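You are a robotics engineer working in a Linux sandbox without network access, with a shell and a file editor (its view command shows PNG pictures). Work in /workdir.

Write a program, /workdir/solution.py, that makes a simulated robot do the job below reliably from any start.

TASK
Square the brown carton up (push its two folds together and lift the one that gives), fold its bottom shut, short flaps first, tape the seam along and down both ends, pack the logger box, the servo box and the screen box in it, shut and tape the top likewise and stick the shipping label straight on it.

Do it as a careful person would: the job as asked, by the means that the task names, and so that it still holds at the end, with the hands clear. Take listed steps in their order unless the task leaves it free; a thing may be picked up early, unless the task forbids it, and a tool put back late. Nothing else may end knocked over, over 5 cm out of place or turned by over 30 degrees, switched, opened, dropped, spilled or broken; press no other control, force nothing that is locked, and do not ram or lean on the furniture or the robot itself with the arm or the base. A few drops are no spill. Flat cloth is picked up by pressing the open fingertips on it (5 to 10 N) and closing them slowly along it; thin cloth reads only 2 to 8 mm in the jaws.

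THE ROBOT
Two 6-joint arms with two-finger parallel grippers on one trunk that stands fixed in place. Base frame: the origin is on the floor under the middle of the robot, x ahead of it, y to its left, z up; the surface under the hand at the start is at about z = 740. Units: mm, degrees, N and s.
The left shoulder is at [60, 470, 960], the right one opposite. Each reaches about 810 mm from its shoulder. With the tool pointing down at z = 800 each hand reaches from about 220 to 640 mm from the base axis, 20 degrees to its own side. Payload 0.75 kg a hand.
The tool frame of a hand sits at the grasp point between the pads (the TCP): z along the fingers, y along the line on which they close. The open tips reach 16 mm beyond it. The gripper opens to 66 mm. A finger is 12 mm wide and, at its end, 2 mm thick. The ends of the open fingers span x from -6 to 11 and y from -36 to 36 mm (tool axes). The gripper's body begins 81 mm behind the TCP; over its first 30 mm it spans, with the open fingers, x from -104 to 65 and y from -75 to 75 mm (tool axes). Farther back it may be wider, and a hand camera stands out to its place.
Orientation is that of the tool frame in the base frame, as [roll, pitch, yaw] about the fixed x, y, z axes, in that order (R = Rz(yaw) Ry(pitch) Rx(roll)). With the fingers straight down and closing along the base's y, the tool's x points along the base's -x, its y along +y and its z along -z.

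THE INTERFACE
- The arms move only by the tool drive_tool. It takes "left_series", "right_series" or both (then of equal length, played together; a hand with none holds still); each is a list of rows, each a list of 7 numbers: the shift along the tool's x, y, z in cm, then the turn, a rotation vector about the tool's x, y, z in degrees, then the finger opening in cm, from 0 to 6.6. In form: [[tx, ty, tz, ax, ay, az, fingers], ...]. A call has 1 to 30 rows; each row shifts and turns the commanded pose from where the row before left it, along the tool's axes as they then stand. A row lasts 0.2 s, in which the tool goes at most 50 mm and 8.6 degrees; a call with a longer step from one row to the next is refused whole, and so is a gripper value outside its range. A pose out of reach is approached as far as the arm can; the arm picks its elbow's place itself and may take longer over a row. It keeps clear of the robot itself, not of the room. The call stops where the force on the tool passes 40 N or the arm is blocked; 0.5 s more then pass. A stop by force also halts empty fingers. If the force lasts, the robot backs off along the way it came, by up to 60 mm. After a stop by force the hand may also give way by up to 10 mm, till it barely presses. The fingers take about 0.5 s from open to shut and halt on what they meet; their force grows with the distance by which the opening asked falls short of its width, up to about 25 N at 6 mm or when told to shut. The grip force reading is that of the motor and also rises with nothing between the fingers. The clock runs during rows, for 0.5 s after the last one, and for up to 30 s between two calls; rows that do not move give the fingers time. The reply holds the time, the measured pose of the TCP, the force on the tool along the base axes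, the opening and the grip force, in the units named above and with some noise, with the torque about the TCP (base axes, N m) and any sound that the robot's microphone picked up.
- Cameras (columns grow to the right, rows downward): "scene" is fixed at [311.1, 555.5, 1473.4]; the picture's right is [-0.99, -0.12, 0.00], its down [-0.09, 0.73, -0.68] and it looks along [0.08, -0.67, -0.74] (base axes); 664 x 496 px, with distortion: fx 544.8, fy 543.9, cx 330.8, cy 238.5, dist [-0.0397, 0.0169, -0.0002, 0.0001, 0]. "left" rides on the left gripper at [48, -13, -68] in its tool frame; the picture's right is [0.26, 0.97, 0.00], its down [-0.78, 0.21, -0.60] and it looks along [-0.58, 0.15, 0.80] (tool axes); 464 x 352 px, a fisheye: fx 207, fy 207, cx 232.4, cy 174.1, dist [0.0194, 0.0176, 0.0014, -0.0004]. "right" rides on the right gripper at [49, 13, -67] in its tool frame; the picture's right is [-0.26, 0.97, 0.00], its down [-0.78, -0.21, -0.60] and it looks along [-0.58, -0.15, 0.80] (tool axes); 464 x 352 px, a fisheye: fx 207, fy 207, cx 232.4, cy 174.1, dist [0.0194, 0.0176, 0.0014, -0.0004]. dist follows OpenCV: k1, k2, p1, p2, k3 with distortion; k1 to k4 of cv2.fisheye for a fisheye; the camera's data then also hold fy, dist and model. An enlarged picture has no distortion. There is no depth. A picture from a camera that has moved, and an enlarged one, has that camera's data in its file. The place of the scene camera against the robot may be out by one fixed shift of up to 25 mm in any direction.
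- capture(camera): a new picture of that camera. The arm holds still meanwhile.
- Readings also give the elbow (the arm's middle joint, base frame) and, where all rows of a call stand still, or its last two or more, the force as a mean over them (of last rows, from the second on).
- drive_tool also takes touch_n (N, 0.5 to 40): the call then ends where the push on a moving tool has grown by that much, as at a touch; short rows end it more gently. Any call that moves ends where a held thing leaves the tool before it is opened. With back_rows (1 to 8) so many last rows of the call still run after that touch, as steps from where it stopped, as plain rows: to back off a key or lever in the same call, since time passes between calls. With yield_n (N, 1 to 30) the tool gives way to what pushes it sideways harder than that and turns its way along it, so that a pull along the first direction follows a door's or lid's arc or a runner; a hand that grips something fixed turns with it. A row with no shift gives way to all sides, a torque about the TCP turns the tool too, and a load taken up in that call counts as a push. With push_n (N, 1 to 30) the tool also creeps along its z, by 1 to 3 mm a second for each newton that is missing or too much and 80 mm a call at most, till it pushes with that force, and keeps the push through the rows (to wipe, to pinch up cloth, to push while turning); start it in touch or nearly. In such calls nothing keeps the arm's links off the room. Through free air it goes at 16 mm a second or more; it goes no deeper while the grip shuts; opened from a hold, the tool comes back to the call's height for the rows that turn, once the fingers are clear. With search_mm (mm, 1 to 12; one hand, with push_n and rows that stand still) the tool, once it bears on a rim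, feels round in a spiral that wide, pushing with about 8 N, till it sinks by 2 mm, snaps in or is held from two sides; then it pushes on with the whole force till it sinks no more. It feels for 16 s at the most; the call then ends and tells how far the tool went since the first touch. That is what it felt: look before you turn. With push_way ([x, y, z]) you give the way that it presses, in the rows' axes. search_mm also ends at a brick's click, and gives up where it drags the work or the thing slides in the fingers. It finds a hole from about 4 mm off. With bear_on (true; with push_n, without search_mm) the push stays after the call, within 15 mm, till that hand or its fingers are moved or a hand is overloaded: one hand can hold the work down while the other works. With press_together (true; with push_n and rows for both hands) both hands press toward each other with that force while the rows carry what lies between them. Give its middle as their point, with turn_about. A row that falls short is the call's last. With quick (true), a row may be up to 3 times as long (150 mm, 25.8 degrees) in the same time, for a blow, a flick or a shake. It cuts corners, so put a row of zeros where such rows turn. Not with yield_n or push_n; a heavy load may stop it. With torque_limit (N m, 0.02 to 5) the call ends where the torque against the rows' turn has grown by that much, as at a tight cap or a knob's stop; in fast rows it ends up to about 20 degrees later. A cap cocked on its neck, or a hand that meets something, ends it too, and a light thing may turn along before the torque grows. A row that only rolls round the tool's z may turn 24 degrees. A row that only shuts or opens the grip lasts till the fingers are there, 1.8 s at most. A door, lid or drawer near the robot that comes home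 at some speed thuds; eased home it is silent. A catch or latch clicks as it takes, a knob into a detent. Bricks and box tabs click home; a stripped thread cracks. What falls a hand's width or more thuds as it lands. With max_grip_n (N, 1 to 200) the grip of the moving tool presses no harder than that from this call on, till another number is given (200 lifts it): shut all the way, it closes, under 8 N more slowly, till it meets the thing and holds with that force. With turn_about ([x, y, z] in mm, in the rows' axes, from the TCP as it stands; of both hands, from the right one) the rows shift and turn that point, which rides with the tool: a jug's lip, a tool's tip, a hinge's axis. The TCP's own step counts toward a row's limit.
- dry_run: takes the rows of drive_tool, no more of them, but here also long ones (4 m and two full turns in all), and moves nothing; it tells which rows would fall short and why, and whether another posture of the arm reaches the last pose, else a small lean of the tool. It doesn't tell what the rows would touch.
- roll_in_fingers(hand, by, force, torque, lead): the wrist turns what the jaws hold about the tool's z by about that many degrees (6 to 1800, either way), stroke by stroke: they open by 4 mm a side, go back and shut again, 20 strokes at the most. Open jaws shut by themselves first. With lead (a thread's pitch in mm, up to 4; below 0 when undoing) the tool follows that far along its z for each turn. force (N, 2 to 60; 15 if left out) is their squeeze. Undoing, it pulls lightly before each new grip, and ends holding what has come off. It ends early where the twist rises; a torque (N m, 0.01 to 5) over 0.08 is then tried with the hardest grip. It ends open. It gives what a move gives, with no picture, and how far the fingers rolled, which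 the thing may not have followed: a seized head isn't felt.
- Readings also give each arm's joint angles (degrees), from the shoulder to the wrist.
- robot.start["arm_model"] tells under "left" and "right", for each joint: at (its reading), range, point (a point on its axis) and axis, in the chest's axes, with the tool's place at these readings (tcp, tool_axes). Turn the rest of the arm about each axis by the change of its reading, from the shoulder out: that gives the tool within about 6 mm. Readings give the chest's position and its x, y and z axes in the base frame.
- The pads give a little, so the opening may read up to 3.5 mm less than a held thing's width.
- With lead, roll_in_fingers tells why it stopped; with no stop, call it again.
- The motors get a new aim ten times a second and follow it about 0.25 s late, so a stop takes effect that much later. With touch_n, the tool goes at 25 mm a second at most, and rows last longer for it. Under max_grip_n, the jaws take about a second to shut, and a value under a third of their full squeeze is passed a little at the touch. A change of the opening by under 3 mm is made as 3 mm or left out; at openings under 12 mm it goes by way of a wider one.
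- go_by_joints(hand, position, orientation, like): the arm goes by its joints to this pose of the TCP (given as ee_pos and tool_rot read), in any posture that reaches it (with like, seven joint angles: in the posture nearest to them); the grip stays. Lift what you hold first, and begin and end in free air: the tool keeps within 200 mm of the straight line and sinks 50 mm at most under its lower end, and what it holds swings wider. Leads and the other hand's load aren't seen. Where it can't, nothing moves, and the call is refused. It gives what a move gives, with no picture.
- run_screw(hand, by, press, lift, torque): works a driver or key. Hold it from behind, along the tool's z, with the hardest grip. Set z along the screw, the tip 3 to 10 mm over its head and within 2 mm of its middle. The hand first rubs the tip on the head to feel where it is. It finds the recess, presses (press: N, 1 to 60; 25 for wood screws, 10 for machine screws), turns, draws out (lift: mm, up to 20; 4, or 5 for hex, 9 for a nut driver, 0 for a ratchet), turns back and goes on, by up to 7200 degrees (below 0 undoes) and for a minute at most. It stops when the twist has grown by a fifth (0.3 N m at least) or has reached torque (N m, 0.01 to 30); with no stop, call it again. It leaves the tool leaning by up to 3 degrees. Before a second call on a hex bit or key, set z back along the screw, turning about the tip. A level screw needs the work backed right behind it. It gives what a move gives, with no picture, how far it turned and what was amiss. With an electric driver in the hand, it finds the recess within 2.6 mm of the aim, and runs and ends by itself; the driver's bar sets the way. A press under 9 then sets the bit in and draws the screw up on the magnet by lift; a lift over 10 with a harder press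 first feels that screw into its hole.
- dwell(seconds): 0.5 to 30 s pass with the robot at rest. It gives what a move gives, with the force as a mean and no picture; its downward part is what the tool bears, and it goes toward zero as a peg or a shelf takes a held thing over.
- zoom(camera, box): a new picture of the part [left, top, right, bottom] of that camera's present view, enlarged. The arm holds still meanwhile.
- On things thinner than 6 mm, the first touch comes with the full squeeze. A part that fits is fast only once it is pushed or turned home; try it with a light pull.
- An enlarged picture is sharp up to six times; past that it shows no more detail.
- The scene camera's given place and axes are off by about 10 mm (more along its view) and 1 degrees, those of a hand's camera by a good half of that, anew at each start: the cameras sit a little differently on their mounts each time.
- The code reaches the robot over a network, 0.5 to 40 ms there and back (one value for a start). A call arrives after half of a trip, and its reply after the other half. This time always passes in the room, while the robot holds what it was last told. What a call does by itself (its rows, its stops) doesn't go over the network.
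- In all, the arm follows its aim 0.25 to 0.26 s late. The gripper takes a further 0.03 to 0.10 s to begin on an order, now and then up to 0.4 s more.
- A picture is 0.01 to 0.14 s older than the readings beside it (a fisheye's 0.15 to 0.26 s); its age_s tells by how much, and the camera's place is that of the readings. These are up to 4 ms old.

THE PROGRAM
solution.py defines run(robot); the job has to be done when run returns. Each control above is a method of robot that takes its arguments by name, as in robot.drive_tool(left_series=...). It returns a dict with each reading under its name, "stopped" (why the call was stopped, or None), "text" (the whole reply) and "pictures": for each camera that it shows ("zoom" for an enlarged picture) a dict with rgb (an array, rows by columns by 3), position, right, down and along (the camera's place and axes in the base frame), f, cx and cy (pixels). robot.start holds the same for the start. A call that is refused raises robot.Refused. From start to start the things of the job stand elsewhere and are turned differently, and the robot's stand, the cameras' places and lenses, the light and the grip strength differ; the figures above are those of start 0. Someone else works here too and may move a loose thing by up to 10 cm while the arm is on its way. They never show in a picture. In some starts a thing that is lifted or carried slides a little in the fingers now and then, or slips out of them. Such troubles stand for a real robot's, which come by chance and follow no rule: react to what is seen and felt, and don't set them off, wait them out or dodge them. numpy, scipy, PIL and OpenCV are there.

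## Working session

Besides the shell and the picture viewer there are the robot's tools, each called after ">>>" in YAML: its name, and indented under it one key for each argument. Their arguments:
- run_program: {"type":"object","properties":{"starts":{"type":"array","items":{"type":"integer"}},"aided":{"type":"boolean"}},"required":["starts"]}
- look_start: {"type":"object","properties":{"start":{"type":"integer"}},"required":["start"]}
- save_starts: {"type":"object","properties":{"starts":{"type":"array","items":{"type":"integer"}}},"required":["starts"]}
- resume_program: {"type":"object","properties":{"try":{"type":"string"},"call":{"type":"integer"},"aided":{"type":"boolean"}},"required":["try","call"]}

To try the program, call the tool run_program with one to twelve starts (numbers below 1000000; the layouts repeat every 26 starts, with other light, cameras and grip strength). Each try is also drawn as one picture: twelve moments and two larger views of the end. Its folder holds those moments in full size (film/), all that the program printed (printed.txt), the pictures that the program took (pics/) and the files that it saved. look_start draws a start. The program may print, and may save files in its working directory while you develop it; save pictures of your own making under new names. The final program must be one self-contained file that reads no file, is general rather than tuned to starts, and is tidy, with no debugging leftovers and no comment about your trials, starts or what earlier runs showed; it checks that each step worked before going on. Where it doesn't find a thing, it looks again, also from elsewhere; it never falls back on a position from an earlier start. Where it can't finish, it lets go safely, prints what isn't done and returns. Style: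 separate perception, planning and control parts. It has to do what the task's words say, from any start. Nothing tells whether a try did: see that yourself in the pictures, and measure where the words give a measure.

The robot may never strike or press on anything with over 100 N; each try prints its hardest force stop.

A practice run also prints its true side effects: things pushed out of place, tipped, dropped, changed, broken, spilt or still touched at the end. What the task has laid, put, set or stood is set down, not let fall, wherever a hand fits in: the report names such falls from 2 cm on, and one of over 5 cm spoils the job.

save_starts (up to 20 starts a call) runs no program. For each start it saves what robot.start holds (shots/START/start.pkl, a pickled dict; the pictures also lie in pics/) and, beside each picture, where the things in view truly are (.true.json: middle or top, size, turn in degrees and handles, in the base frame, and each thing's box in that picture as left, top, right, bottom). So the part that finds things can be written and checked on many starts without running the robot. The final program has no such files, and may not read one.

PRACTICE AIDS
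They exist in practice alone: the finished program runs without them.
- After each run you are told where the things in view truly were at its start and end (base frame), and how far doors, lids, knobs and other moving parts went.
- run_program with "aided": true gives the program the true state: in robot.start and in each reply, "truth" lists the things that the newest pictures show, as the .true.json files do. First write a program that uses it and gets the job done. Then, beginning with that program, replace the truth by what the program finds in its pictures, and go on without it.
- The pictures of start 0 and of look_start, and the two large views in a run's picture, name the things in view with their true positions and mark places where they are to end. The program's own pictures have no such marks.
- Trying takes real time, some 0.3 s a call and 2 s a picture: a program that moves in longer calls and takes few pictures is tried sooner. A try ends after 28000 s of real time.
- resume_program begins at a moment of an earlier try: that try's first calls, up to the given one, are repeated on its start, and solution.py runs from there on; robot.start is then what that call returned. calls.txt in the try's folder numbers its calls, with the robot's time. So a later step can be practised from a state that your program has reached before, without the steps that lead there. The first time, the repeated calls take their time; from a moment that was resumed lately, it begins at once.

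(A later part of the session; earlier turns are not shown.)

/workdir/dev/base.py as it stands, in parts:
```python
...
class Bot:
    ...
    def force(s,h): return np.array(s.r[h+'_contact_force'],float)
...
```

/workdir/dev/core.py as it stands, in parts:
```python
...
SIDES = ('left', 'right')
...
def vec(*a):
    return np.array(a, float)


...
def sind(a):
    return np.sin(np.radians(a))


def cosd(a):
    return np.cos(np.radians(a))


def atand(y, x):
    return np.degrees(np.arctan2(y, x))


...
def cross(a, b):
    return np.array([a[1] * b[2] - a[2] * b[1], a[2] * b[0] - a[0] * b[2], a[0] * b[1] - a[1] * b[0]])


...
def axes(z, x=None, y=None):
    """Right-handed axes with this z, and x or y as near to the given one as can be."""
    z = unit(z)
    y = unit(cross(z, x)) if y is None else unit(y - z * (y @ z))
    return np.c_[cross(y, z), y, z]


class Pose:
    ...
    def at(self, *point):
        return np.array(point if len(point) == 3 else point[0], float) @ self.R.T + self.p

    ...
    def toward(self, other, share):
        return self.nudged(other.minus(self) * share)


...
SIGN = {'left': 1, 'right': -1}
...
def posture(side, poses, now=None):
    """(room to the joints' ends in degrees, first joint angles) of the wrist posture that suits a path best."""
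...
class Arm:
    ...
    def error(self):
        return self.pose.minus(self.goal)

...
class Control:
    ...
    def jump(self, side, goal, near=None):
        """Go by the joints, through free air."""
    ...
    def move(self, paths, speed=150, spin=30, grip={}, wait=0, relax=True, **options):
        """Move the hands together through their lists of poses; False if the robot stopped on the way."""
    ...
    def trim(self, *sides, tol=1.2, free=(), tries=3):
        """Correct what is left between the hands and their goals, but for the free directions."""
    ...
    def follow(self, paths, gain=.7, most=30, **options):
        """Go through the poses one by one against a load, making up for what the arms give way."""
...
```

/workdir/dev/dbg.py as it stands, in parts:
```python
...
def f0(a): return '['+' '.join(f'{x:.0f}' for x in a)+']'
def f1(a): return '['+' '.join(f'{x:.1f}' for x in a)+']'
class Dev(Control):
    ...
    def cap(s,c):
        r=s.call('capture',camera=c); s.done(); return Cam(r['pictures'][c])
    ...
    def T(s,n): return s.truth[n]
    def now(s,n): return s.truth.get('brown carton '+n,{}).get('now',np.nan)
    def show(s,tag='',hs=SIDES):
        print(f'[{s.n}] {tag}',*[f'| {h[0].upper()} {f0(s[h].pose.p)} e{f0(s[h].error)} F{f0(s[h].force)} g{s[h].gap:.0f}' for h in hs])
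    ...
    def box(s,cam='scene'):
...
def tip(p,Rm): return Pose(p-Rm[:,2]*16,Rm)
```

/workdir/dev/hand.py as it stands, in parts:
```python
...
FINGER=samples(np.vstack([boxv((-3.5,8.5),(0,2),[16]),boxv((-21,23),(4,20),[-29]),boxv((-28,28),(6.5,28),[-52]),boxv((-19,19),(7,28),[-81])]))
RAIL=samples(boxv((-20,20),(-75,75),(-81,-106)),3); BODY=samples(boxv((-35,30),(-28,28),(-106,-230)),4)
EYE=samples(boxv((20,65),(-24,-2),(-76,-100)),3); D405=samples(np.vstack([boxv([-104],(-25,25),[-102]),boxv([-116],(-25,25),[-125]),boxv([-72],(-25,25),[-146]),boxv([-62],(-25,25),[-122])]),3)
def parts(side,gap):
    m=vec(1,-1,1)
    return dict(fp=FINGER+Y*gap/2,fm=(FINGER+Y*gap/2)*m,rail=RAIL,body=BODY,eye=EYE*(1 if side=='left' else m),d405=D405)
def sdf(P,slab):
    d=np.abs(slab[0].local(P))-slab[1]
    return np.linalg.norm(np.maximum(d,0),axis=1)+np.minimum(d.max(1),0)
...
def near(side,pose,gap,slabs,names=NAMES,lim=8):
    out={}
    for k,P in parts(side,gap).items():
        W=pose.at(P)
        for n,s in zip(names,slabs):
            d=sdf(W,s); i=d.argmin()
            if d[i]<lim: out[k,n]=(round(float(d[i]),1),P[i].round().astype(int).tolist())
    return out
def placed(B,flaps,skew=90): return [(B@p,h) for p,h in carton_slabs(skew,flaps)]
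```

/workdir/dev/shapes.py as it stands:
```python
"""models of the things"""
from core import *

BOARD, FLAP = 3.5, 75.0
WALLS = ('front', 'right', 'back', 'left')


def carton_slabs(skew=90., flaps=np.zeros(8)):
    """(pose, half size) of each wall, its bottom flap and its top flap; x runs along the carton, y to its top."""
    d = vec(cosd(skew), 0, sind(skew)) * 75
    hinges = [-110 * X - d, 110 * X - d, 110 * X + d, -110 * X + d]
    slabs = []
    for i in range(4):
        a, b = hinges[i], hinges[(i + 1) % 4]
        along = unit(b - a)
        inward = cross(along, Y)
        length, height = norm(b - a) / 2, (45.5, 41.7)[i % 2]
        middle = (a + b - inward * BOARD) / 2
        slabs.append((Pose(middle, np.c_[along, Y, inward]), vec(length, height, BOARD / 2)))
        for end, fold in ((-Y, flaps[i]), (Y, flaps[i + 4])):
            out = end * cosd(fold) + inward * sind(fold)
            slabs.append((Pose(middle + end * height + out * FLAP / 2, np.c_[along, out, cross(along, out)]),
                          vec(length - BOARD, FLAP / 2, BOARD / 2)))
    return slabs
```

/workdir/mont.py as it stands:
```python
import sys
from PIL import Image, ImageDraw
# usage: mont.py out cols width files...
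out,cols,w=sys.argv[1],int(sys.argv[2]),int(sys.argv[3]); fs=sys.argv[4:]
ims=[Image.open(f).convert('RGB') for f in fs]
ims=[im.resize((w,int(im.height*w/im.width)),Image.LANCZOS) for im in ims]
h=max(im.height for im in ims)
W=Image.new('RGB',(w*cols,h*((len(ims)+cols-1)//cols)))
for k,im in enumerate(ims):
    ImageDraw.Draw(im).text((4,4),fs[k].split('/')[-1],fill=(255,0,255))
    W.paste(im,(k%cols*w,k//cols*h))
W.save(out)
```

>>> resume_program:
  try: "036_start0"
  call: 86
  aided: true

```text
start 0: the program ran to its end; ended at 123 s after 20 calls; force stops 0; side effects: none; picture: runs/041_start0/film.png
truly, at the start (base frame, mm): brown carton middle [324.0, -44.0, 742.0], turned -94.0 degrees; logger box middle [542.0, 143.0, 760.0], turned -27.0 degrees; brown carton inside top [284.0, -41.0, 818.0], turned -94.0 degrees; servo box middle [605.0, -196.0, 757.0], turned 141.0 degrees; screen box middle [520.0, -31.0, 755.0], turned 75.0 degrees; shipping label middle [539.0, -321.0, 815.0], turned -87.0 degrees; brown carton back top flap middle [396.0, -200.0, 751.0], turned to 0.0 degrees (shut 90.0, open 0.0); brown carton back wall middle [312.0, -194.0, 751.0], turned to 178.0 degrees (shut 90.0, open 0.0); brown carton back bottom flap middle [229.0, -187.0, 751.0], turned to 0.0 degrees (shut 90.0, open 0.0); brown carton front top flap middle [407.0, -51.0, 742.0], turned to 0.0 degrees (shut 90.0, open 0.0); label feeder middle [565.0, -320.0, 777.0], turned -87.0 degrees; brown carton left top flap middle [406.0, -15.0, 748.0], turned to 0.0 degrees (shut 90.0, open 0.0); brown carton left wall middle [327.0, -9.0, 748.0], turned to 2.0 degrees (shut 90.0, open 0.0); brown carton front bottom flap middle [240.0,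 -38.0, 742.0], turned to 0.0 degrees (shut 90.0, open 0.0); brown carton left bottom flap middle [247.0, -3.0, 748.0], turned to 0.0 degrees (shut 90.0, open 0.0); red tape gun middle [458.0, -501.0, 769.0], turned 3.0 degrees
truly, at the end (base frame, mm): brown carton middle [246.0, -2.0, 861.0], turned -89.0 degrees; logger box middle [542.0, 143.0, 760.0], turned -27.0 degrees; brown carton inside top [323.0, -2.0, 901.0], turned -89.0 degrees; servo box middle [605.0, -196.0, 757.0], turned 141.0 degrees; screen box middle [520.0, -31.0, 755.0], turned 75.0 degrees; shipping label middle [539.0, -321.0, 815.0], turned -87.0 degrees; brown carton right bottom flap middle [324.0, -91.0, 934.0], turned to 36.0 degrees (shut 90.0, open 0.0); brown carton left bottom flap middle [322.0, 88.0, 934.0], turned to 35.3 degrees (shut 90.0, open 0.0); brown carton back bottom flap middle [399.0, -1.0, 945.0], turned to 0.9 degrees (shut 90.0, open 0.0); brown carton front bottom flap middle [246.0, -2.0, 945.0], turned to 0.1 degrees (shut 90.0, open 0.0); brown carton right wall middle [324.0, -113.0, 861.0], turned to 90.0 degrees (shut 90.0, open 0.0); brown carton left wall middle [322.0, 110.0, 861.0], turned to 90.0 degrees (shut 90.0, open 0.0); brown carton back wall middle [400.0, -1.0, 861.0], turned to 90.0 degrees (shut 90.0, open 0.0); brown carton right top flap middle [324.0, -113.0, 782.0], turned to -0.0 degrees (shut 90.0, open 0.0); brown carton left top flap middle [322.0, 110.0, 782.0], turned to 0.0 degrees (shut 90.0, open 0.0); brown carton back top flap middle [399.0, -1.0, 778.0], turned to 0.2 degrees (shut 90.0, open 0.0)
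truly, parts that move: brown carton back top flap turns from 90 (shut) to 0 (open) degrees: 0 at the start, -0.2 to 2.6 on the way, 0.2 at the end; brown carton back wall turns from 90 (shut) to 0 (open) degrees: 178 at the start, 89.9 to 178 on the way, 90 at the end; brown carton back bottom flap turns from 90 (shut) to 0 (open) degrees: 0 at the start, 0 to 1.3 on the way, 0.9 at the end; brown carton front top flap turns from 90 (shut) to 0 (open) degrees: 0 at the start, -0.1 to 2.7 on the way, 2.4 at the end; brown carton left top flap turns from 90 (shut) to 0 (open) degrees: 0 at the start, 0 to 0 on the way, 0 at the end; brown carton left wall turns from 90 (shut) to 0 (open) degrees: 2 at the start, 2 to 90.1 on the way, 90 at the end; brown carton front bottom flap turns from 90 (shut) to 0 (open) degrees: 0 at the start, 0 to 0.1 on the way, 0.1 at the end; brown carton left bottom flap turns from 90 (shut) to 0 (open) degrees: 0 at the start, 0 to 70.5 on the way, 35.3 at the end
resumed; match 0.0 call 87
     box [326 -2 861] u[0.01, -1.0, 0.0] v[0.0, -0.0, -1.0] th90 bot(f,r,b,l) - -0 0 0 top 1 -0 1 0 res 0.6
38.67396229641766 [ 35.4  10.4 100.2  37.9  70.2 118. ] [ 20.4  37.3 123.  -79.8 -79.2  69. ]
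39.80011310716657 [ 34.7  11.   99.4  37.7  71.6 116.4] [ 20.1  36.7 124.3 -78.  -80.9  59.9]
(116, -6, 55, 28) 3.2/4.2 long 0.1/0.0 sw 0.6 89.8 [403 -1 861] [-9 8 -3] [-9 -9 -3] [-1 -2 2] [-2 1 1]
(106, -6, 54, 25) 12.2/12.1 long 0.1/0.0 sw 0.6 89.8 [403 -1 861] [-9 10 -2] [-10 -11 -2] [-3 -4 2] [-4 4 2]
(95, -6, 49, 22) 25.1/25.0 long 0.1/0.0 sw 0.6 89.8 [403 -1 861] [-9 12 -2] [-10 -12 -1] [-5 -5 1] [-6 6 1]
(85, -6, 44, 20) 34.3/37.5 long 0.1/0.0 sw 0.2 89.8 [403 -1 861] [-8 12 -1] [-9 -13 -2] [-6 -6 0] [-7 7 2]
(77, -6, 35, 18) 48.4/48.8 long 0.1/0.0 sw -0.1 89.9 [401 -1 861] [-10 12 -0] [-9 -14 -1] [-6 -6 -0] [-8 7 1]
(70, -6, 27, 16) 58.5/59.9 long 0.1/0.0 sw -0.1 90.1 [401 0 861] [-9 13 -0] [-10 -13 -1] [-6 -6 -1] [-8 8 1]
(66, -7, 18, 15) 68.0/69.2 long 0.1/0.0 sw -0.2 90.1 [400 0 861] [-6 12 2] [-9 -14 1] [-7 -5 -1] [-8 7 0]
(63, -8, 10, 15) 69.1/70.7 long 0.1/0.6 sw 1.1 90.1 [402 0 861] [4 2 18] [8 1 17] [-9 -6 -7] [-11 6 -6]
(61, -9, 5, 15) 70.5/71.7 long 0.1/1.3 sw 2.5 90.1 [404 0 861] [6 1 26] [8 1 25] [-15 -6 -15] [-16 5 -14]
     box [327 -2 861] u[0.01, -1.0, -0.0] v[-0.0, 0.0, -1.0] th90 bot(f,r,b,l) 0 72 1 70 top -0 -0 3 0 res 1.0
     box [323 -2 861] u[0.01, -1.0, 0.0] v[-0.0, -0.0, -1.0] th90 bot(f,r,b,l) 0 36 1 35 top - -0 0 0 res 0.7
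```

```bash
cd /workdir
cat > solution.py <<'E'
import sys; sys.path.insert(0,'/workdir/dev')
from dbg import *
def run(robot):
    c=Dev(robot,0); L,R=c['left'],c['right']
    B=c.box(); u,v,w=B.R.T; O=B.at(0,-45.5,0)
    def rail(h,a,b,z,g,be):
        n=-SIGN[h]*u; up=Z*cosd(be)+w*sind(be); Rm=axes(-up*cosd(g)-n*sind(g),x=-n)
        return tip(O+n*a+w*b+Z*z,Rm)
    def arc(psi,y=46):
        be=np.interp(psi,[0,50],[4,24]); g=10; H=87
        return (np.interp(psi,[0,50],[62,56]),76.75-75*sind(psi)-H*sind(be)-y*cosd(be),75*cosd(psi)-H*cosd(be)+y*sind(be)-3,g,be)
    b0=arc(0)[1]
    path=[(a,b0,z,g,4) for a,z,g in[(135,56,30),(116,55,28),(106,54,25),(95,49,22),(85,44,20),(77,35,18),(70,27,16),(66,18,14),(63,10,12),(62,2,10),(62,-3,10),(62,-7,10)]]+[arc(p) for p in range(0,55,7)]
    for h in SIDES:
        m,q=posture(h,[rail(h,*p) for p in path]); print(m,q,c[h].q)
    c.move({h:c[h].goal+Z*70-SIGN[h]*u*20 for h in SIDES},grip=dict(left=0,right=0))
    for h in SIDES: c.jump(h,rail(h,160,b0,70,30,4),posture(h,[rail(h,*p) for p in path])[1])
    c.move({h:rail(h,*path[0]) for h in SIDES}); c.trim(*SIDES); c.cap('scene')
    nw=lambda:f"{c.now('left bottom flap')}/{c.now('right bottom flap')} long {c.now('front bottom flap')}/{c.now('back bottom flap')} sw {c.now('back top flap')} {c.now('left wall')} {f0(c.T('brown carton back wall')['centre'])}"
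    for k,p in enumerate(path[1:]):
        z=[c[h].fix[2] for h in SIDES]
        ok=c.follow({h:[rail(h,*p)] for h in SIDES},speed=60)
        if k>=8:
            for h,zz in zip(SIDES,z): c[h].fix[2]=zz
        print(f0(p),nw(),f0(L.force),f0(R.force),f0(L.fix[:3]),f0(R.fix[:3]),f1([L.error[2],R.error[2]]))
        if not ok or max(L.force[2],R.force[2])>28: break
    c.box()
    for h in SIDES: c[h].fix[:]=0
    c.move({h:[c[h].goal+Z*40,c[h].goal+Z*110+SIGN[h]*Y*40] for h in SIDES},speed=60); c.box()
E
```

```text
(no output)
```

>>> resume_program:
  try: "036_start0"
  call: 86
  aided: true

```text
start 0: the program ran to its end; ended at 131 s after 30 calls; force stops 0; side effects: none; picture: runs/042_start0/film.png
truly, at the start (base frame, mm): brown carton middle [324.0, -44.0, 742.0], turned -94.0 degrees; logger box middle [542.0, 143.0, 760.0], turned -27.0 degrees; brown carton inside top [284.0, -41.0, 818.0], turned -94.0 degrees; servo box middle [605.0, -196.0, 757.0], turned 141.0 degrees; screen box middle [520.0, -31.0, 755.0], turned 75.0 degrees; shipping label middle [539.0, -321.0, 815.0], turned -87.0 degrees; brown carton back top flap middle [396.0, -200.0, 751.0], turned to 0.0 degrees (shut 90.0, open 0.0); brown carton back wall middle [312.0, -194.0, 751.0], turned to 178.0 degrees (shut 90.0, open 0.0); brown carton back bottom flap middle [229.0, -187.0, 751.0], turned to 0.0 degrees (shut 90.0, open 0.0); brown carton front top flap middle [407.0, -51.0, 742.0], turned to 0.0 degrees (shut 90.0, open 0.0); label feeder middle [565.0, -320.0, 777.0], turned -87.0 degrees; brown carton left top flap middle [406.0, -15.0, 748.0], turned to 0.0 degrees (shut 90.0, open 0.0); brown carton left wall middle [327.0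, -9.0, 748.0], turned to 2.0 degrees (shut 90.0, open 0.0); brown carton front bottom flap middle [240.0, -38.0, 742.0], turned to 0.0 degrees (shut 90.0, open 0.0); brown carton left bottom flap middle [247.0, -3.0, 748.0], turned to 0.0 degrees (shut 90.0, open 0.0); red tape gun middle [458.0, -501.0, 769.0], turned 3.0 degrees
truly, at the end (base frame, mm): brown carton middle [251.0, -2.0, 861.0], turned -89.0 degrees; logger box middle [542.0, 143.0, 760.0], turned -27.0 degrees; brown carton inside top [328.0, -2.0, 901.0], turned -89.0 degrees; servo box middle [605.0, -196.0, 757.0], turned 141.0 degrees; screen box middle [520.0, -31.0, 755.0], turned 75.0 degrees; shipping label middle [539.0, -321.0, 815.0], turned -87.0 degrees; brown carton left bottom flap middle [327.0, 72.0, 912.0], turned to 76.3 degrees (shut 90.0, open 0.0); brown carton right bottom flap middle [329.0, -77.0, 908.0], turned to 83.5 degrees (shut 90.0, open 0.0); brown carton front bottom flap middle [251.0, -2.0, 945.0], turned to 0.1 degrees (shut 90.0, open 0.0); brown carton right wall middle [329.0, -115.0, 861.0], turned to 88.9 degrees (shut 90.0, open 0.0); brown carton left wall middle [327.0, 109.0, 861.0], turned to 88.9 degrees (shut 90.0, open 0.0); brown carton back bottom flap middle [394.0, -4.0, 944.0], turned to 15.9 degrees (shut 90.0, open 0.0); brown carton back wall middle [405.0, -4.0, 861.0], turned to 91.1 degrees (shut 90.0, open 0.0); brown carton right top flap middle [329.0, -115.0, 782.0], turned to -0.0 degrees (shut 90.0, open 0.0); brown carton left top flap middle [327.0, 109.0, 782.0], turned to 0.0 degrees (shut 90.0, open 0.0); brown carton front top flap middle [254.0, -2.0, 778.0], turned to 4.2 degrees (shut 90.0, open 0.0)
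truly, parts that move: brown carton back top flap turns from 90 (shut) to 0 (open) degrees: 0 at the start, -9.5 to 0.9 on the way, 0.9 at the end; brown carton back wall turns from 90 (shut) to 0 (open) degrees: 178 at the start, 90.1 to 178 on the way, 91.1 at the end; brown carton back bottom flap turns from 90 (shut) to 0 (open) degrees: 0 at the start, -0.3 to 43.5 on the way, 15.9 at the end; brown carton front top flap turns from 90 (shut) to 0 (open) degrees: 0 at the start, 0 to 16.8 on the way, 4.2 at the end; brown carton left top flap turns from 90 (shut) to 0 (open) degrees: 0 at the start, 0 to 0 on the way, 0 at the end; brown carton left wall turns from 90 (shut) to 0 (open) degrees: 2 at the start, 2 to 89.9 on the way, 88.9 at the end; brown carton front bottom flap turns from 90 (shut) to 0 (open) degrees: 0 at the start, 0 to 0.1 on the way, 0.1 at the end; brown carton left bottom flap turns from 90 (shut) to 0 (open) degrees: 0 at the start, 0 to 97.7 on the way, 76.3 at the end
113.1] [ 20.1  36.7 124.3 -78.  -80.9  59.9]
[116 25 55 28 4] 3.4/4.4 long 0.1/0.0 sw 0.6 89.8 [403 -1 861] [-8 8 -3] [-9 -9 -4] [-1 -2 1] [-2 2 1] [-1.8 0.0]
[106 25 54 25 4] 12.0/12.2 long 0.1/0.0 sw 0.6 89.8 [403 -1 861] [-8 10 -2] [-9 -11 -3] [-3 -4 1] [-5 5 2] [-0.1 -1.2]
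[95 25 49 22 4] 24.0/24.7 long 0.1/0.0 sw 0.6 89.8 [403 -1 861] [-9 12 -2] [-9 -12 -1] [-6 -6 1] [-7 7 2] [0.2 0.3]
[85 25 44 20 4] 34.4/37.4 long 0.1/0.0 sw -0.0 89.8 [402 -1 861] [-7 14 -2] [-8 -14 -2] [-7 -7 1] [-8 8 2] [0.4 -0.7]
[77 25 35 18 4] 47.8/48.5 long 0.1/0.0 sw -0.6 89.8 [401 -1 861] [-8 13 -2] [-7 -13 -1] [-7 -7 0] [-8 9 2] [0.7 1.0]
[70 25 27 16 4] 57.6/59.6 long 0.1/0.0 sw -0.6 89.9 [401 -1 861] [-7 14 -0] [-9 -15 -2] [-8 -7 -1] [-9 9 1] [0.9 0.4]
[66 25 18 14 4] 67.6/69.3 long 0.1/0.0 sw -1.1 89.9 [400 -1 861] [-7 12 -1] [-9 -14 -1] [-7 -7 -1] [-8 8 0] [1.0 1.5]
[63 25 10 12 4] 76.9/77.2 long 0.1/0.0 sw -1.1 89.9 [400 -1 861] [-7 13 -0] [-7 -12 1] [-7 -6 -1] [-8 7 -1] [0.1 1.5]
[62 25 2 10 4] 84.1/85.5 long 0.1/0.0 sw -1.2 89.9 [400 -1 861] [-8 12 0] [-7 -11 1] [-6 -5 -1] [-7 5 -1] [1.7 2.2]
[62 25 -3 10 4] 90.8/92.0 long 0.1/0.0 sw -1.1 89.9 [400 -1 861] [2 0 7] [1 -0 8] [-6 -3 -1] [-6 4 -1] [0.7 1.6]
[62 25 -7 10 4] 94.7/95.1 long 0.1/0.0 sw -1.4 89.9 [399 -1 861] [4 -4 7] [4 3 13] [-5 -2 -1] [-5 2 -1] [1.5 2.7]
[62 25 -12 10 4] 95.2/95.3 long 0.1/0.3 sw -0.2 89.9 [401 -1 861] [8 -7 15] [6 5 16] [-6 -1 -1] [-6 -0 -1] [5.6 6.9]
[61 12 -10 10 7] 91.8/92.4 long 0.1/-0.3 sw -3.7 89.6 [389 -2 861] [10 -12 2] [10 13 2] [-5 -0 -1] [-4 -1 -1] [6.3 7.4]
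[60 -1 -8 10 10] 88.7/89.1 long 0.1/2.6 sw -5.3 89.6 [386 -2 861] [8 -7 3] [9 11 5] [-5 -1 -1] [-4 -1 -1] [7.5 8.7]
[59 -14 -8 10 12] 85.6/86.6 long 0.1/5.7 sw -7.2 89.6 [384 -2 861] [1 3 5] [11 11 7] [-6 -2 -1] [-6 0 -1] [9.2 10.2]
[59 -26 -9 10 15] 83.0/84.2 long 0.1/9.9 sw -8.0 89.6 [383 -2 861] [3 1 18] [10 7 8] [-10 -2 -1] [-9 1 -1] [12.3 13.0]
[58 -37 -10 10 18] 81.2/82.6 long 0.1/15.7 sw -9.5 89.6 [380 -2 861] [4 0 16] [10 8 11] [-12 -3 -1] [-11 2 -1] [14.9 15.4]
[57 -47 -12 10 21] 95.4/96.4 long 0.1/38.5 sw -4.8 89.5 [381 -2 861] [4 -2 10] [1 -1 10] [-8 -1 -1] [-7 2 -1] [4.3 5.1]
[56 -57 -15 10 24] 97.7/99.2 long 0.1/43.5 sw -4.4 89.5 [381 -2 861] [-0 3 8] [-8 -12 6] [-6 1 -1] [-5 1 -1] [4.3 5.0]
     box [304 -3 860] u[0.01, -1.0, -0.0] v[0.02, 0.0, -1.0] th90 bot(f,r,b,l) 0 99 44 98 top 16 -0 -4 0 res 1.2
     box [328 -3 861] u[0.01, -1.0, 0.0] v[0.0, -0.0, -1.0] th89 bot(f,r,b,l) 0 84 16 76 top 4 -0 1 0 res 1.0
```

```bash
cd /workdir
sed -i 's/RAIL=samples(boxv((-20,20),(-75,75),(-81,-106)),3)/RAIL=samples(np.vstack([boxv((-8,8),(-75,75),[-71]),boxv((-22,22),(-75,75),(-83,-106))]),3)/' dev/hand.py
cat > tmp/h.py <<'E'
import sys; sys.path.insert(0,'/workdir/dev')
from dbg import *
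from hand import *
B=Pose((326,0,860.5),np.c_[-Y,-Z,X]); O=B.at(0,-45.5,0)
def pinch(h,a,b,z,g,be,gap):
    n=SIGN[h]*Y; up=Z*cosd(be)-X*sind(be); Rm=axes(-up*cosd(g)-n*sind(g),x=-n)
    return tip(O+n*a+X*b+Z*z+(X*cosd(be)+Z*sind(be))*(gap/2+2),Rm)
for g in (20,30,40):
  print('gamma',g)
  for w in [(125,58,56,g,38,66),(85,60,44,g,38,66),(62,62,-3,g,38,66),(58,72,-3,g,40,66),(56,72,-3,g,42,40),(54,72,-3,g,44,20),(52,72,-3,g,46,8),(52,70,3,g,52,8)]:
    P=pinch('left',*w); fl=[0]*8; fl[3]=max(0,90-atand(w[2]+2,111.75-w[0]))
    for an in range(0,90,2):
        fl[2]=an; s=placed(B,fl)[7]
        if sdf(P.at(parts('left',w[5])['fm']),s).min()>0 and sdf(s[0].at(0,30,0)[None],(P,vec(200,w[5]/2+6,200)))<0 or w[5]==66: break
    print(w,'short',round(fl[3]),'long',fl[2],{f'{k[0]}/{k[1]}':v[0] for k,v in near('left',P,w[5],placed(B,fl),lim=12).items()}, posture('left',[P])[0].round())
E
python3 tmp/h.py
```

```text
gamma 20
(125, 58, 56, 20, 38, 66) short 0 long 0 {'fp/left.bot': 3.5} 22.0
(85, 60, 44, 20, 38, 66) short 30 long 0 {'fp/left.bot': -1.7} 24.0
(62, 62, -3, 20, 38, 66) short 91 long 0 {'fp/back.wall': 10.7, 'fp/back.bot': 11.0, 'fp/left.bot': -1.0, 'fm/back.bot': 10.5} 33.0
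(58, 72, -3, 20, 40, 66) short 91 long 0 {'fp/back.wall': 0.7, 'fp/back.bot': 2.3, 'fp/left.bot': -0.1} 37.0
(56, 72, -3, 20, 42, 40) short 91 long 12 {'fp/back.wall': 0.7, 'fp/back.bot': 2.1, 'fp/left.bot': -0.1, 'fm/back.bot': 1.9} 47.0
(54, 72, -3, 20, 44, 20) short 91 long 30 {'fp/back.wall': 0.7, 'fp/back.bot': 1.9, 'fp/left.bot': -0.2, 'fm/back.bot': 1.7, 'rail/back.bot': 7.4} 51.0
(52, 72, -3, 20, 46, 8) short 91 long 40 {'fp/back.wall': 0.7, 'fp/back.bot': 1.7, 'fp/left.bot': -0.2, 'fm/back.wall': 3.6, 'fm/back.bot': 0.2, 'fm/left.bot': 10.4, 'rail/front.bot': 11.8, 'rail/back.bot': 6.1, 'rail/left.wall': 11.1, 'rail/left.bot': 4.9} 50.0
(52, 70, 3, 20, 52, 8) short 85 long 44 {'fp/back.wall': 4.6, 'fp/back.bot': -1.1, 'fp/left.bot': -0.4, 'fm/back.wall': 10.1, 'fm/back.bot': 0.8, 'fm/left.bot': 9.3, 'rail/front.bot': 6.9, 'rail/left.wall': 6.1, 'rail/left.bot': -1.7, 'body/front.bot': 10.5} 50.0
gamma 30
(125, 58, 56, 30, 38, 66) short 0 long 0 {'fp/left.bot': 4.1} 46.0
(85, 60, 44, 30, 38, 66) short 30 long 0 {'fp/left.bot': -1.7} 33.0
(62, 62, -3, 30, 38, 66) short 91 long 0 {'fp/back.wall': 10.3, 'fp/back.bot': 10.8, 'fp/left.bot': -1.4, 'fm/back.bot': 10.6} 24.0
(58, 72, -3, 30, 40, 66) short 91 long 0 {'fp/back.wall': 0.3, 'fp/back.bot': 2.3, 'fp/left.bot': -0.4} 32.0
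(56, 72, -3, 30, 42, 40) short 91 long 12 {'fp/back.wall': 0.3, 'fp/back.bot': 2.1, 'fp/left.bot': -0.5, 'fm/back.bot': 2.1, 'rail/back.bot': 6.8} 53.0
(54, 72, -3, 30, 44, 20) short 91 long 30 {'fp/back.wall': 0.3, 'fp/back.bot': 1.9, 'fp/left.bot': -0.5, 'fm/back.bot': 1.9, 'rail/back.bot': -0.4, 'rail/left.wall': 9.1, 'rail/left.bot': 6.9} 53.0
(52, 72, -3, 30, 46, 8) short 91 long 40 {'fp/back.wall': 0.4, 'fp/back.bot': 1.8, 'fp/left.bot': -0.6, 'fm/back.wall': 3.4, 'fm/back.bot': 0.4, 'fm/left.bot': 10.5, 'rail/back.bot': -1.5, 'rail/left.wall': 1.9, 'rail/left.bot': -0.7} 52.0
(52, 70, 3, 30, 52, 8) short 85 long 44 {'fp/back.wall': 4.0, 'fp/back.bot': -1.2, 'fp/left.bot': -0.6, 'fm/back.wall': 9.8, 'fm/back.bot': 1.0, 'fm/left.bot': 9.3, 'rail/front.bot': 11.2, 'rail/back.bot': 4.2, 'rail/left.wall': -1.4, 'rail/left.bot': -1.7, 'body/front.bot': 11.3} 52.0
gamma 40
(125, 58, 56, 40, 38, 66) short 0 long 0 {'fp/left.bot': 5.0} 58.0
(85, 60, 44, 40, 38, 66) short 30 long 0 {'fp/left.bot': -1.7} 59.0
(62, 62, -3, 40, 38, 66) short 91 long 0 {'fp/back.wall': 10.0, 'fp/back.bot': 10.6, 'fp/left.wall': 6.8, 'fp/left.bot': -1.7, 'fm/back.bot': 10.9} 55.0
(58, 72, -3, 40, 40, 66) short 91 long 0 {'fp/back.wall': 0.0, 'fp/back.bot': 2.4, 'fp/left.wall': 6.8, 'fp/left.bot': -1.1, 'rail/back.bot': 11.6} 54.0
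(56, 72, -3, 40, 42, 40) short 91 long 10 {'fp/back.wall': 0.0, 'fp/back.bot': 2.2, 'fp/left.wall': 6.2, 'fp/left.bot': -1.1, 'fm/back.bot': 0.1, 'rail/back.bot': 5.9, 'rail/left.bot': 11.9} 25.0
(54, 72, -3, 40, 44, 20) short 91 long 30 {'fp/back.wall': -0.0, 'fp/back.bot': 1.9, 'fp/left.wall': 5.4, 'fp/left.bot': -1.1, 'fm/back.bot': 2.4, 'rail/back.bot': -0.6, 'rail/left.wall': 3.3, 'rail/left.bot': 2.7, 'eye/back.bot': 11.3} 49.0
(52, 72, -3, 40, 46, 8) short 91 long 40 {'fp/back.wall': -0.0, 'fp/back.bot': 1.9, 'fp/left.wall': 4.5, 'fp/left.bot': -1.2, 'fm/back.wall': 3.3, 'fm/back.bot': 0.8, 'fm/left.bot': 10.5, 'rail/back.bot': -1.5, 'rail/left.wall': -1.6, 'rail/left.bot': -1.7, 'eye/back.bot': 9.9} 53.0
(52, 70, 3, 40, 52, 8) short 85 long 44 {'fp/back.wall': 3.5, 'fp/back.bot': -1.3, 'fp/left.wall': 6.6, 'fp/left.bot': -0.9, 'fm/back.wall': 9.5, 'fm/back.bot': 1.3, 'fm/left.bot': 9.3, 'rail/back.bot': 1.2, 'rail/left.wall': -1.6, 'rail/left.bot': -1.7} 53.0
```

```bash
cd /workdir && cat > solution.py <<'E'
import sys; sys.path.insert(0,'/workdir/dev')
from dbg import *
def run(robot):
    c=Dev(robot,0); L,R=c['left'],c['right']
    B=c.box(); u,v,w=B.R.T; T=Pose(B.at(0,-45.5,0),axes(Z,x=w)); c.mem['T']=T
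    def hand(h,a,b,z,g,be,off=0):
        n=SIGN[h]*Y; up=Z*cosd(be)+X*sind(be)
        return T@tip(vec(b,SIGN[h]*a,z)+off*cross(Y,up),axes(-up*cosd(g)-n*sind(g),x=-n))
    def pin(h,a,b,z,g,be,gap): return hand(h,a,b,z,g,be,gap/2+2)
    path=[(135,56,56,32,-38,66),(116,56,55,30,-38,66),(106,57,54,28,-38,66),(95,58,49,26,-38,66),(85,60,44,24,-38,66),(77,61,35,22,-38,66),(70,62,27,20,-38,66),(66,62,18,20,-38,66),(63,62,8,20,-38,66),(60,63,-3,20,-38,66),
      (58,73,-3,20,-40,66),(57,73,-3,20,-41,52),(56,73,-3,20,-42,40),(55,73,-3,20,-43,29),(54,73,-3,20,-44,19),(52,73,-3,20,-46,9)]
    c.move({h:c[h].goal+Z*70-SIGN[h]*u*20 for h in SIDES},grip=dict(left=66,right=66))
    for h in SIDES:
        m,q=posture(h,[pin(h,*p) for p in path]); print(m,q,c[h].q); c.jump(h,pin(h,160,56,70,32,-38,66),q)
    c.move({h:pin(h,*path[0]) for h in SIDES}); c.trim(*SIDES); c.cap('scene')
    nw=lambda:f"{c.now('left bottom flap')}/{c.now('right bottom flap')} long {c.now('front bottom flap')}/{c.now('back bottom flap')} sw {c.now('back top flap')} {c.now('left wall')} {f0(c.T('brown carton back wall')['centre'])}"
    for k,p in enumerate(path[1:]):
        ok=c.follow({h:[pin(h,*p)] for h in SIDES},speed=60,grip={h:p[5] for h in SIDES})
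        if k>5: print(p[1:3],nw(),f0(L.force),f0(R.force),f0(L.fix[:3]),f0(R.fix[:3]),f1([L.gap,R.gap,L.squeeze]))
        if not ok or max(L.force[2],R.force[2])>28: return
    c.box()
    # right hand lets go and presses the far flap
    R.fix[:]=0; g=R.goal
    c.move(dict(right=g),grip=dict(right=24),wait=2); c.move(dict(right=g-g.R[:,2]*100),speed=80); print(nw())
    def far(psi,lift=0,r=58):
        return hand('right',65,76.75-r*sind(psi)+(2+lift)*cosd(psi),r*cosd(psi)+(2+lift)*sind(psi),12,np.interp(psi,[40,90],[38,0]))
    print(posture('right',[R.goal.toward(far(40,30),k/5) for k in range(6)]+[far(p) for p in(40,60,90)],R.q))
    c.move(dict(right=[R.goal+Z*30,far(40,50),far(40,6)]),grip=dict(right=0)); c.trim('right'); c.move(dict(right=far(42)),speed=30); print(nw())
    L.fix[:]=0; g=L.goal
    c.move(dict(left=g),grip=dict(left=24),wait=2); print(nw()); c.move(dict(left=g-g.R[:,2]*100),speed=80); print(nw())
    for p in range(50,91,10):
        c.follow(dict(right=[far(p)]),speed=60); print(p,nw(),f0(R.force),f0(R.fix[:3]))
    def nearf(psi,lift=0,r=57):
        return hand('left',65,-76.75+r*sind(psi)-(2+lift)*cosd(psi),r*cosd(psi)+(2+lift)*sind(psi),12,np.interp(psi,[0,90],[-25,0]),19)
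    c.move(dict(left=[nearf(0,10)+Z*50,nearf(0,10)]),grip=dict(left=38)); c.trim('left')
    for p in range(0,91,10):
        c.follow(dict(left=[nearf(p)]),speed=60); print(p,nw(),f0(L.force),f0(L.fix[:3]))
    c.box()
    L.fix[2]-=3; c.move(dict(left=None),relax=False)
    R.fix[:]=0; c.move(dict(right=R.goal+vec(0,-100,100))); c.box(); c.show()
E
```

```text
(no output)
```

>>> resume_program:
  try: "036_start0"
  call: 86
  aided: true

```text
start 0: the program crashed; ended at 125 s after 26 calls; force stops 0; side effects: parcel right bottom is still touched; parcel left bottom is still touched; picture: runs/043_start0/film.png
truly, at the start (base frame, mm): brown carton middle [324.0, -44.0, 742.0], turned -94.0 degrees; logger box middle [542.0, 143.0, 760.0], turned -27.0 degrees; brown carton inside top [284.0, -41.0, 818.0], turned -94.0 degrees; servo box middle [605.0, -196.0, 757.0], turned 141.0 degrees; screen box middle [520.0, -31.0, 755.0], turned 75.0 degrees; shipping label middle [539.0, -321.0, 815.0], turned -87.0 degrees; brown carton back top flap middle [396.0, -200.0, 751.0], turned to 0.0 degrees (shut 90.0, open 0.0); brown carton back wall middle [312.0, -194.0, 751.0], turned to 178.0 degrees (shut 90.0, open 0.0); brown carton back bottom flap middle [229.0, -187.0, 751.0], turned to 0.0 degrees (shut 90.0, open 0.0); brown carton front top flap middle [407.0, -51.0, 742.0], turned to 0.0 degrees (shut 90.0, open 0.0); label feeder middle [565.0, -320.0, 777.0], turned -87.0 degrees; brown carton left top flap middle [406.0, -15.0, 748.0], turned to 0.0 degrees (shut 90.0, open 0.0); brown carton left wall middle [327.0, -9.0, 748.0], turned to 2.0 degrees (shut 90.0, open 0.0); brown carton front bottom flap middle [240.0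, -38.0, 742.0], turned to 0.0 degrees (shut 90.0, open 0.0); brown carton left bottom flap middle [247.0, -3.0, 748.0], turned to 0.0 degrees (shut 90.0, open 0.0); red tape gun middle [458.0, -501.0, 769.0], turned 3.0 degrees
truly, at the end (base frame, mm): brown carton middle [264.0, 45.0, 862.0], turned -84.0 degrees; logger box middle [542.0, 143.0, 760.0], turned -27.0 degrees; servo box middle [605.0, -196.0, 757.0], turned 141.0 degrees; screen box middle [520.0, -31.0, 755.0], turned 75.0 degrees; shipping label middle [539.0, -321.0, 815.0], turned -87.0 degrees; brown carton right bottom flap middle [349.0, -87.0, 941.0], turned to 6.1 degrees (shut 90.0, open 0.0); brown carton left bottom flap middle [325.0, 129.0, 943.0], turned to 5.0 degrees (shut 90.0, open 0.0); brown carton right wall middle [348.0, -90.0, 861.0], turned to 65.7 degrees (shut 90.0, open 0.0); brown carton left wall middle [326.0, 132.0, 863.0], turned to 65.7 degrees (shut 90.0, open 0.0); brown carton back bottom flap middle [410.0, -3.0, 946.0], turned to -0.3 degrees (shut 90.0, open 0.0); brown carton back wall middle [410.0, -2.0, 862.0], turned to 114.3 degrees (shut 90.0, open 0.0); brown carton right top flap middle [348.0, -89.0, 781.0], turned to -0.0 degrees (shut 90.0, open 0.0); brown carton left top flap middle [326.0, 133.0, 784.0], turned to 0.0 degrees (shut 90.0, open 0.0); brown carton front bottom flap middle [264.0, 44.0, 946.0], turned to 0.1 degrees (shut 90.0, open 0.0); brown carton back top flap middle [412.0, -1.0, 779.0], turned to -2.2 degrees (shut 90.0, open 0.0); brown carton front top flap middle [266.0, 45.0, 779.0], turned to 2.1 degrees (shut 90.0, open 0.0)
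truly, parts that move: brown carton back top flap turns from 90 (shut) to 0 (open) degrees: 0 at the start, -2.2 to 0.9 on the way, -2.2 at the end; brown carton back wall turns from 90 (shut) to 0 (open) degrees: 178 at the start, 90.2 to 178 on the way, 114.3 at the end; brown carton back bottom flap turns from 90 (shut) to 0 (open) degrees: 0 at the start, -0.5 to 0 on the way, -0.3 at the end; brown carton front top flap turns from 90 (shut) to 0 (open) degrees: 0 at the start, 0 to 3.5 on the way, 2.1 at the end; brown carton left top flap turns from 90 (shut) to 0 (open) degrees: 0 at the start, 0 to 0 on the way, 0 at the end; brown carton left wall turns from 90 (shut) to 0 (open) degrees: 2 at the start, 2 to 89.8 on the way, 65.7 at the end; brown carton front bottom flap turns from 90 (shut) to 0 (open) degrees: 0 at the start, 0 to 0.1 on the way, 0.1 at the end; brown carton left bottom flap turns from 90 (shut) to 0 (open) degrees: 0 at the start, 0 to 13.8 on the way, 5 at the end
2 861] [1 9 8] [-1 -9 6] [-13 -30 -20] [-18 30 -22] [65.2 65.5 0.1]
(73, -3) 4.0/4.5 long 0.1/-0.5 sw 0.6 66.9 [413 -3 861] [3 2 8] [8 0 1] [-7 -30 -18] [-15 30 -18] [51.8 53.1 0.0]
[110] >> right hand out of reach, approached as far as the arm can: row 1 (row 1: joint 4 at its end (1 is at the shoulder); short by 4.0 mm and 1.0 degrees)
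(73, -3) 4.3/5.3 long 0.1/-0.1 sw -0.2 66.3 [412 -3 861] [-2 8 10] [7 -1 -0] [-3 -30 -16] [-16 30 -18] [39.8 41.1 0.1]
(73, -3) 4.7/5.7 long 0.1/-0.1 sw -1.7 66.4 [411 -4 861] [-1 7 4] [10 2 2] [-2 -30 -14] [-19 30 -18] [28.8 30.4 1.0]
[112] >> right hand out of reach, approached as far as the arm can: row 1 (row 1: joint 4 at its end (1 is at the shoulder); short by 8.0 mm and 2.0 degrees)
(73, -3) 4.8/5.9 long 0.1/-0.2 sw -1.8 65.9 [410 -3 861] [2 3 4] [9 0 2] [-3 -30 -13] [-24 30 -19] [18.9 20.7 0.2]
[113] >> left hand out of reach, approached as far as the arm can: row 1 (row 1: joint 4 at its end (1 is at the shoulder); short by 7.0 mm and 2.0 degrees)
[113] >> right hand out of reach, approached as far as the arm can: row 1 (row 1: joint 4 at its end (1 is at the shoulder); short by 7.0 mm and 2.0 degrees)
(73, -3) 5.0/6.1 long 0.1/-0.3 sw -2.2 65.7 [410 -2 862] [1 4 4] [10 1 2] [-7 -30 -13] [-30 30 -22] [9.9 10.8 0.1]
     box [337 21 862] u[0.1, -0.99, -0.01] v[0.0, 0.01, -1.0] th66 bot(f,r,b,l) 0 6 -0 5 top 2 -0 -2 0 res 1.0
Traceback (most recent call last):
  File "solution.py", line 24, in run
    c.move(dict(right=g),grip=dict(right=24),wait=2); c.move(dict(right=g-g.R[:,2]*100),speed=80); print(nw())
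    ~~~~~~^^^^^^^^^^^^^^^^^^^^^^^^^^^^^^^^^^^^^^^^^^
  File "/workdir/dev/core.py", line 296, in move
    stopped = self.call('drive_tool', **series, **options)['stopped']
              ~~~~~~~~~^^^^^^^^^^^^^^^^^^^^^^^^^^^^^^^^^^^
  File "/workdir/dev/dbg.py", line 31, in call
    s.n+=1; r=super().call(name,**k); s.upd(r)
              ~~~~~~~~~~~~^^^^^^^^^^
  File "/workdir/dev/core.py", line 246, in call
    reply = getattr(self.robot, name)(**args)
Refused: row 1 steps farther than a row can; nothing moved
```

```bash
cd /workdir && head -12 runs/043_start0/printed.txt | cut -c1-220; python3 mont.py tmp/m.png 3 420 runs/043_start0/film/0[6-9]* runs/043_start0/film/1*
```

```text
resumed; match 0.0 call 89
     box [326 -2 861] u[0.01, -1.0, 0.0] v[0.0, -0.0, -1.0] th90 bot(f,r,b,l) - -0 0 0 top 1 -0 1 0 res 0.6
-257.6245146901084 [  43.6   -1.1  117.3 -176.9  -15.7  -59.6] [ 16.9  23.5 126.9 -84.6 -79.   79.2]
-256.3925485078282 [  42.3   -0.9  117.1 -169.6  -16.1  -68.4] [ 16.7  23.  127.7 -83.1 -80.5  70.6]
[99] >> left hand out of reach, approached as far as the arm can: row 1 (row 1: joint 4 at its end (1 is at the shoulder); short by 14.0 mm and 2.0 degrees)
[100] >> left hand out of reach, approached as far as the arm can: row 1 (row 1: joint 4 at its end (1 is at the shoulder); short by 22.0 mm and 2.0 degrees)
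[100] >> right hand out of reach, approached as far as the arm can: row 1 (row 1: joint 4 at its end (1 is at the shoulder); short by 18.0 mm and 3.0 degrees)
[101] >> left hand out of reach, approached as far as the arm can: row 1 (row 1: joint 4 at its end (1 is at the shoulder); short by 14.0 mm and 1.0 degrees)
[101] >> right hand out of reach, approached as far as the arm can: row 1 (row 1: joint 4 at its end (1 is at the shoulder); short by 13.0 mm and 2.0 degrees)
[102] >> left hand out of reach, approached as far as the arm can: row 1 (row 1: joint 4 at its end (1 is at the shoulder); short by 8.0 mm and 2.0 degrees)
[102] >> right hand out of reach, approached as far as the arm can: row 1 (row 1: joint 4 at its end (1 is at the shoulder); short by 16.0 mm and 2.0 degrees)
[103] >> left hand out of reach, approached as far as the arm can: row 2 (row 2: joint 4 at its end (1 is at the shoulder); short by 7.0 mm and 2.0 degrees)
```

View /workdir/tmp/m.png

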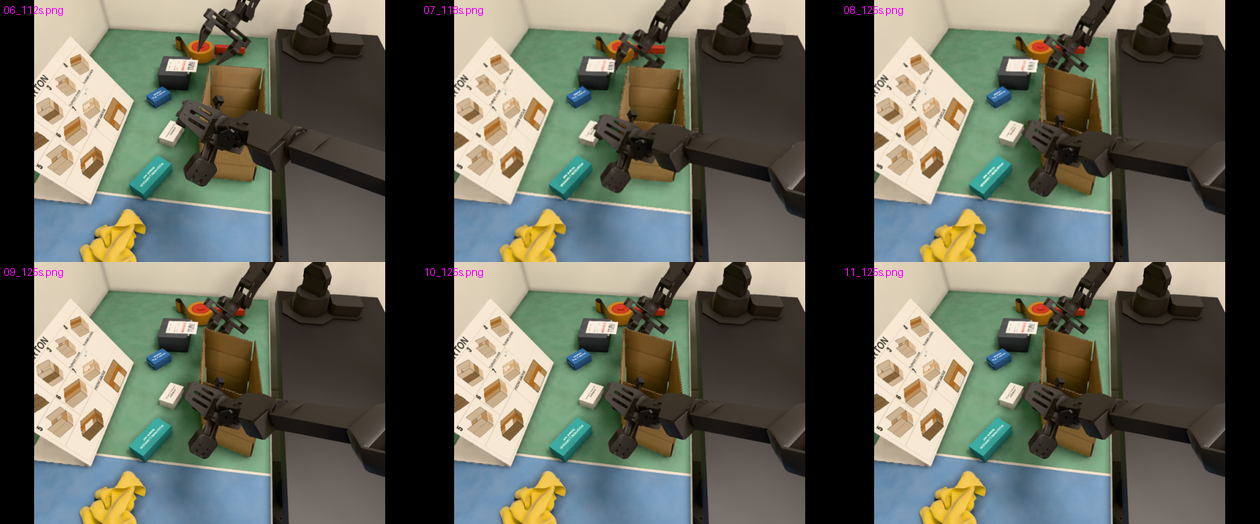

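```bash
cd /workdir
cat > tmp/h.py <<'E'
import sys; sys.path.insert(0,'/workdir/dev')
from dbg import *
path=[(160,56,70,32,-38,66),(135,56,56,32,-38,66),(116,56,55,30,-38,66),(106,57,54,28,-38,66),(95,58,49,26,-38,66),(85,60,44,24,-38,66),(77,61,35,22,-38,66),(70,62,27,20,-38,66),(66,62,18,20,-38,66),(63,62,8,20,-38,66),(60,63,-3,20,-38,66),
      (58,73,-3,20,-40,66),(57,73,-3,20,-41,52),(56,73,-3,20,-42,40),(55,73,-3,20,-43,29),(54,73,-3,20,-44,19),(52,73,-3,20,-46,9)]
for z0 in (906,832):
 for x0,y0 in((290,0),(326,0),(380,0),(430,0),(326,-60),(380,-60)):
  T=Pose((x0,y0,z0)); out=[]
  for way in (-1,1):
    def hand(h,a,b,z,g,be,off=0):
        b,be,off=b*way,be*way,off*way
        n=SIGN[h]*Y; up=Z*cosd(be)+X*sind(be)
        return T@tip(vec(b,SIGN[h]*a,z)+off*cross(Y,up),axes(-up*cosd(g)-n*sind(g),x=-n))
    def pin(h,a,b,z,g,be,gap): return hand(h,a,b,z,g,be,gap/2+2)
    for h in SIDES: m,q=posture(h,[pin(h,*p) for p in path]); out.append(f'{m:.0f} {f0(q) if q is not None else None}')
  print(T.p,out)
E
python3 tmp/h.py
```

```text
[290.   0. 906.] ['39 [37 -2 116 49 80 123]', '39 [37 -2 116 49 80 123]', '-262 [44 -10 124 -177 -18 -59]', '-262 [44 -10 124 -177 -18 -59]']
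[326.   0. 906.] ['36 [34 3 109 47 83 122]', '36 [34 3 109 47 83 122]', '-257 [40 -5 119 -166 -19 -73]', '-257 [40 -5 119 -166 -19 -73]']
[380.   0. 906.] ['29 [29 11 98 46 88 121]', '29 [29 11 98 46 88 121]', '-263 [34 3 110 -156 -22 -86]', '-263 [34 3 110 -156 -22 -86]']
[430.   0. 906.] ['20 [26 19 86 45 93 122]', '20 [26 19 86 45 93 122]', '1 [30 10 100 28 25 88]', '1 [30 10 100 28 25 88]']
[326. -60. 906.] ['27 [41 10 101 49 79 128]', '36 [25 -2 116 44 88 115]', '-2 [47 2 110 176 -19 -51]', '-259 [30 -11 126 -147 -22 -97]']
[380. -60. 906.] ['19 [36 17 90 48 85 128]', '33 [21 7 105 43 92 115]', '-6 [41 9 101 8 22 114]', '-263 [25 -3 116 -142 -25 -105]']
[290.   0. 832.] ['32 [37 6 123 52 70 112]', '32 [37 6 123 52 70 112]', '42 [44 -2 132 28 2 96]', '42 [44 -2 132 28 2 96]']
[326.   0. 832.] ['29 [34 10 116 50 74 111]', '29 [34 10 116 50 74 111]', '2 [40 3 126 55 5 65]', '2 [40 3 126 55 5 65]']
[380.   0. 832.] ['22 [29 17 105 47 79 112]', '22 [29 17 105 47 79 112]', '-248 [34 10 117 -125 -10 -118]', '-248 [34 10 117 -125 -10 -118]']
[430.   0. 832.] ['14 [26 25 93 45 84 113]', '14 [26 25 93 45 84 113]', '-258 [30 16 107 -130 -15 -115]', '-258 [30 16 107 -130 -15 -115]']
[326. -60. 832.] ['21 [41 16 107 52 71 118]', '35 [25 6 123 46 78 105]', '8 [47 9 117 166 -6 -41]', '-198 [30 -3 133 -102 -12 -144]']
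[380. -60. 832.] ['13 [36 23 97 49 77 118]', '28 [21 13 111 44 82 106]', '-250 [41 15 108 -160 -9 -78]', '-250 [25 5 123 -110 -16 -140]']
```

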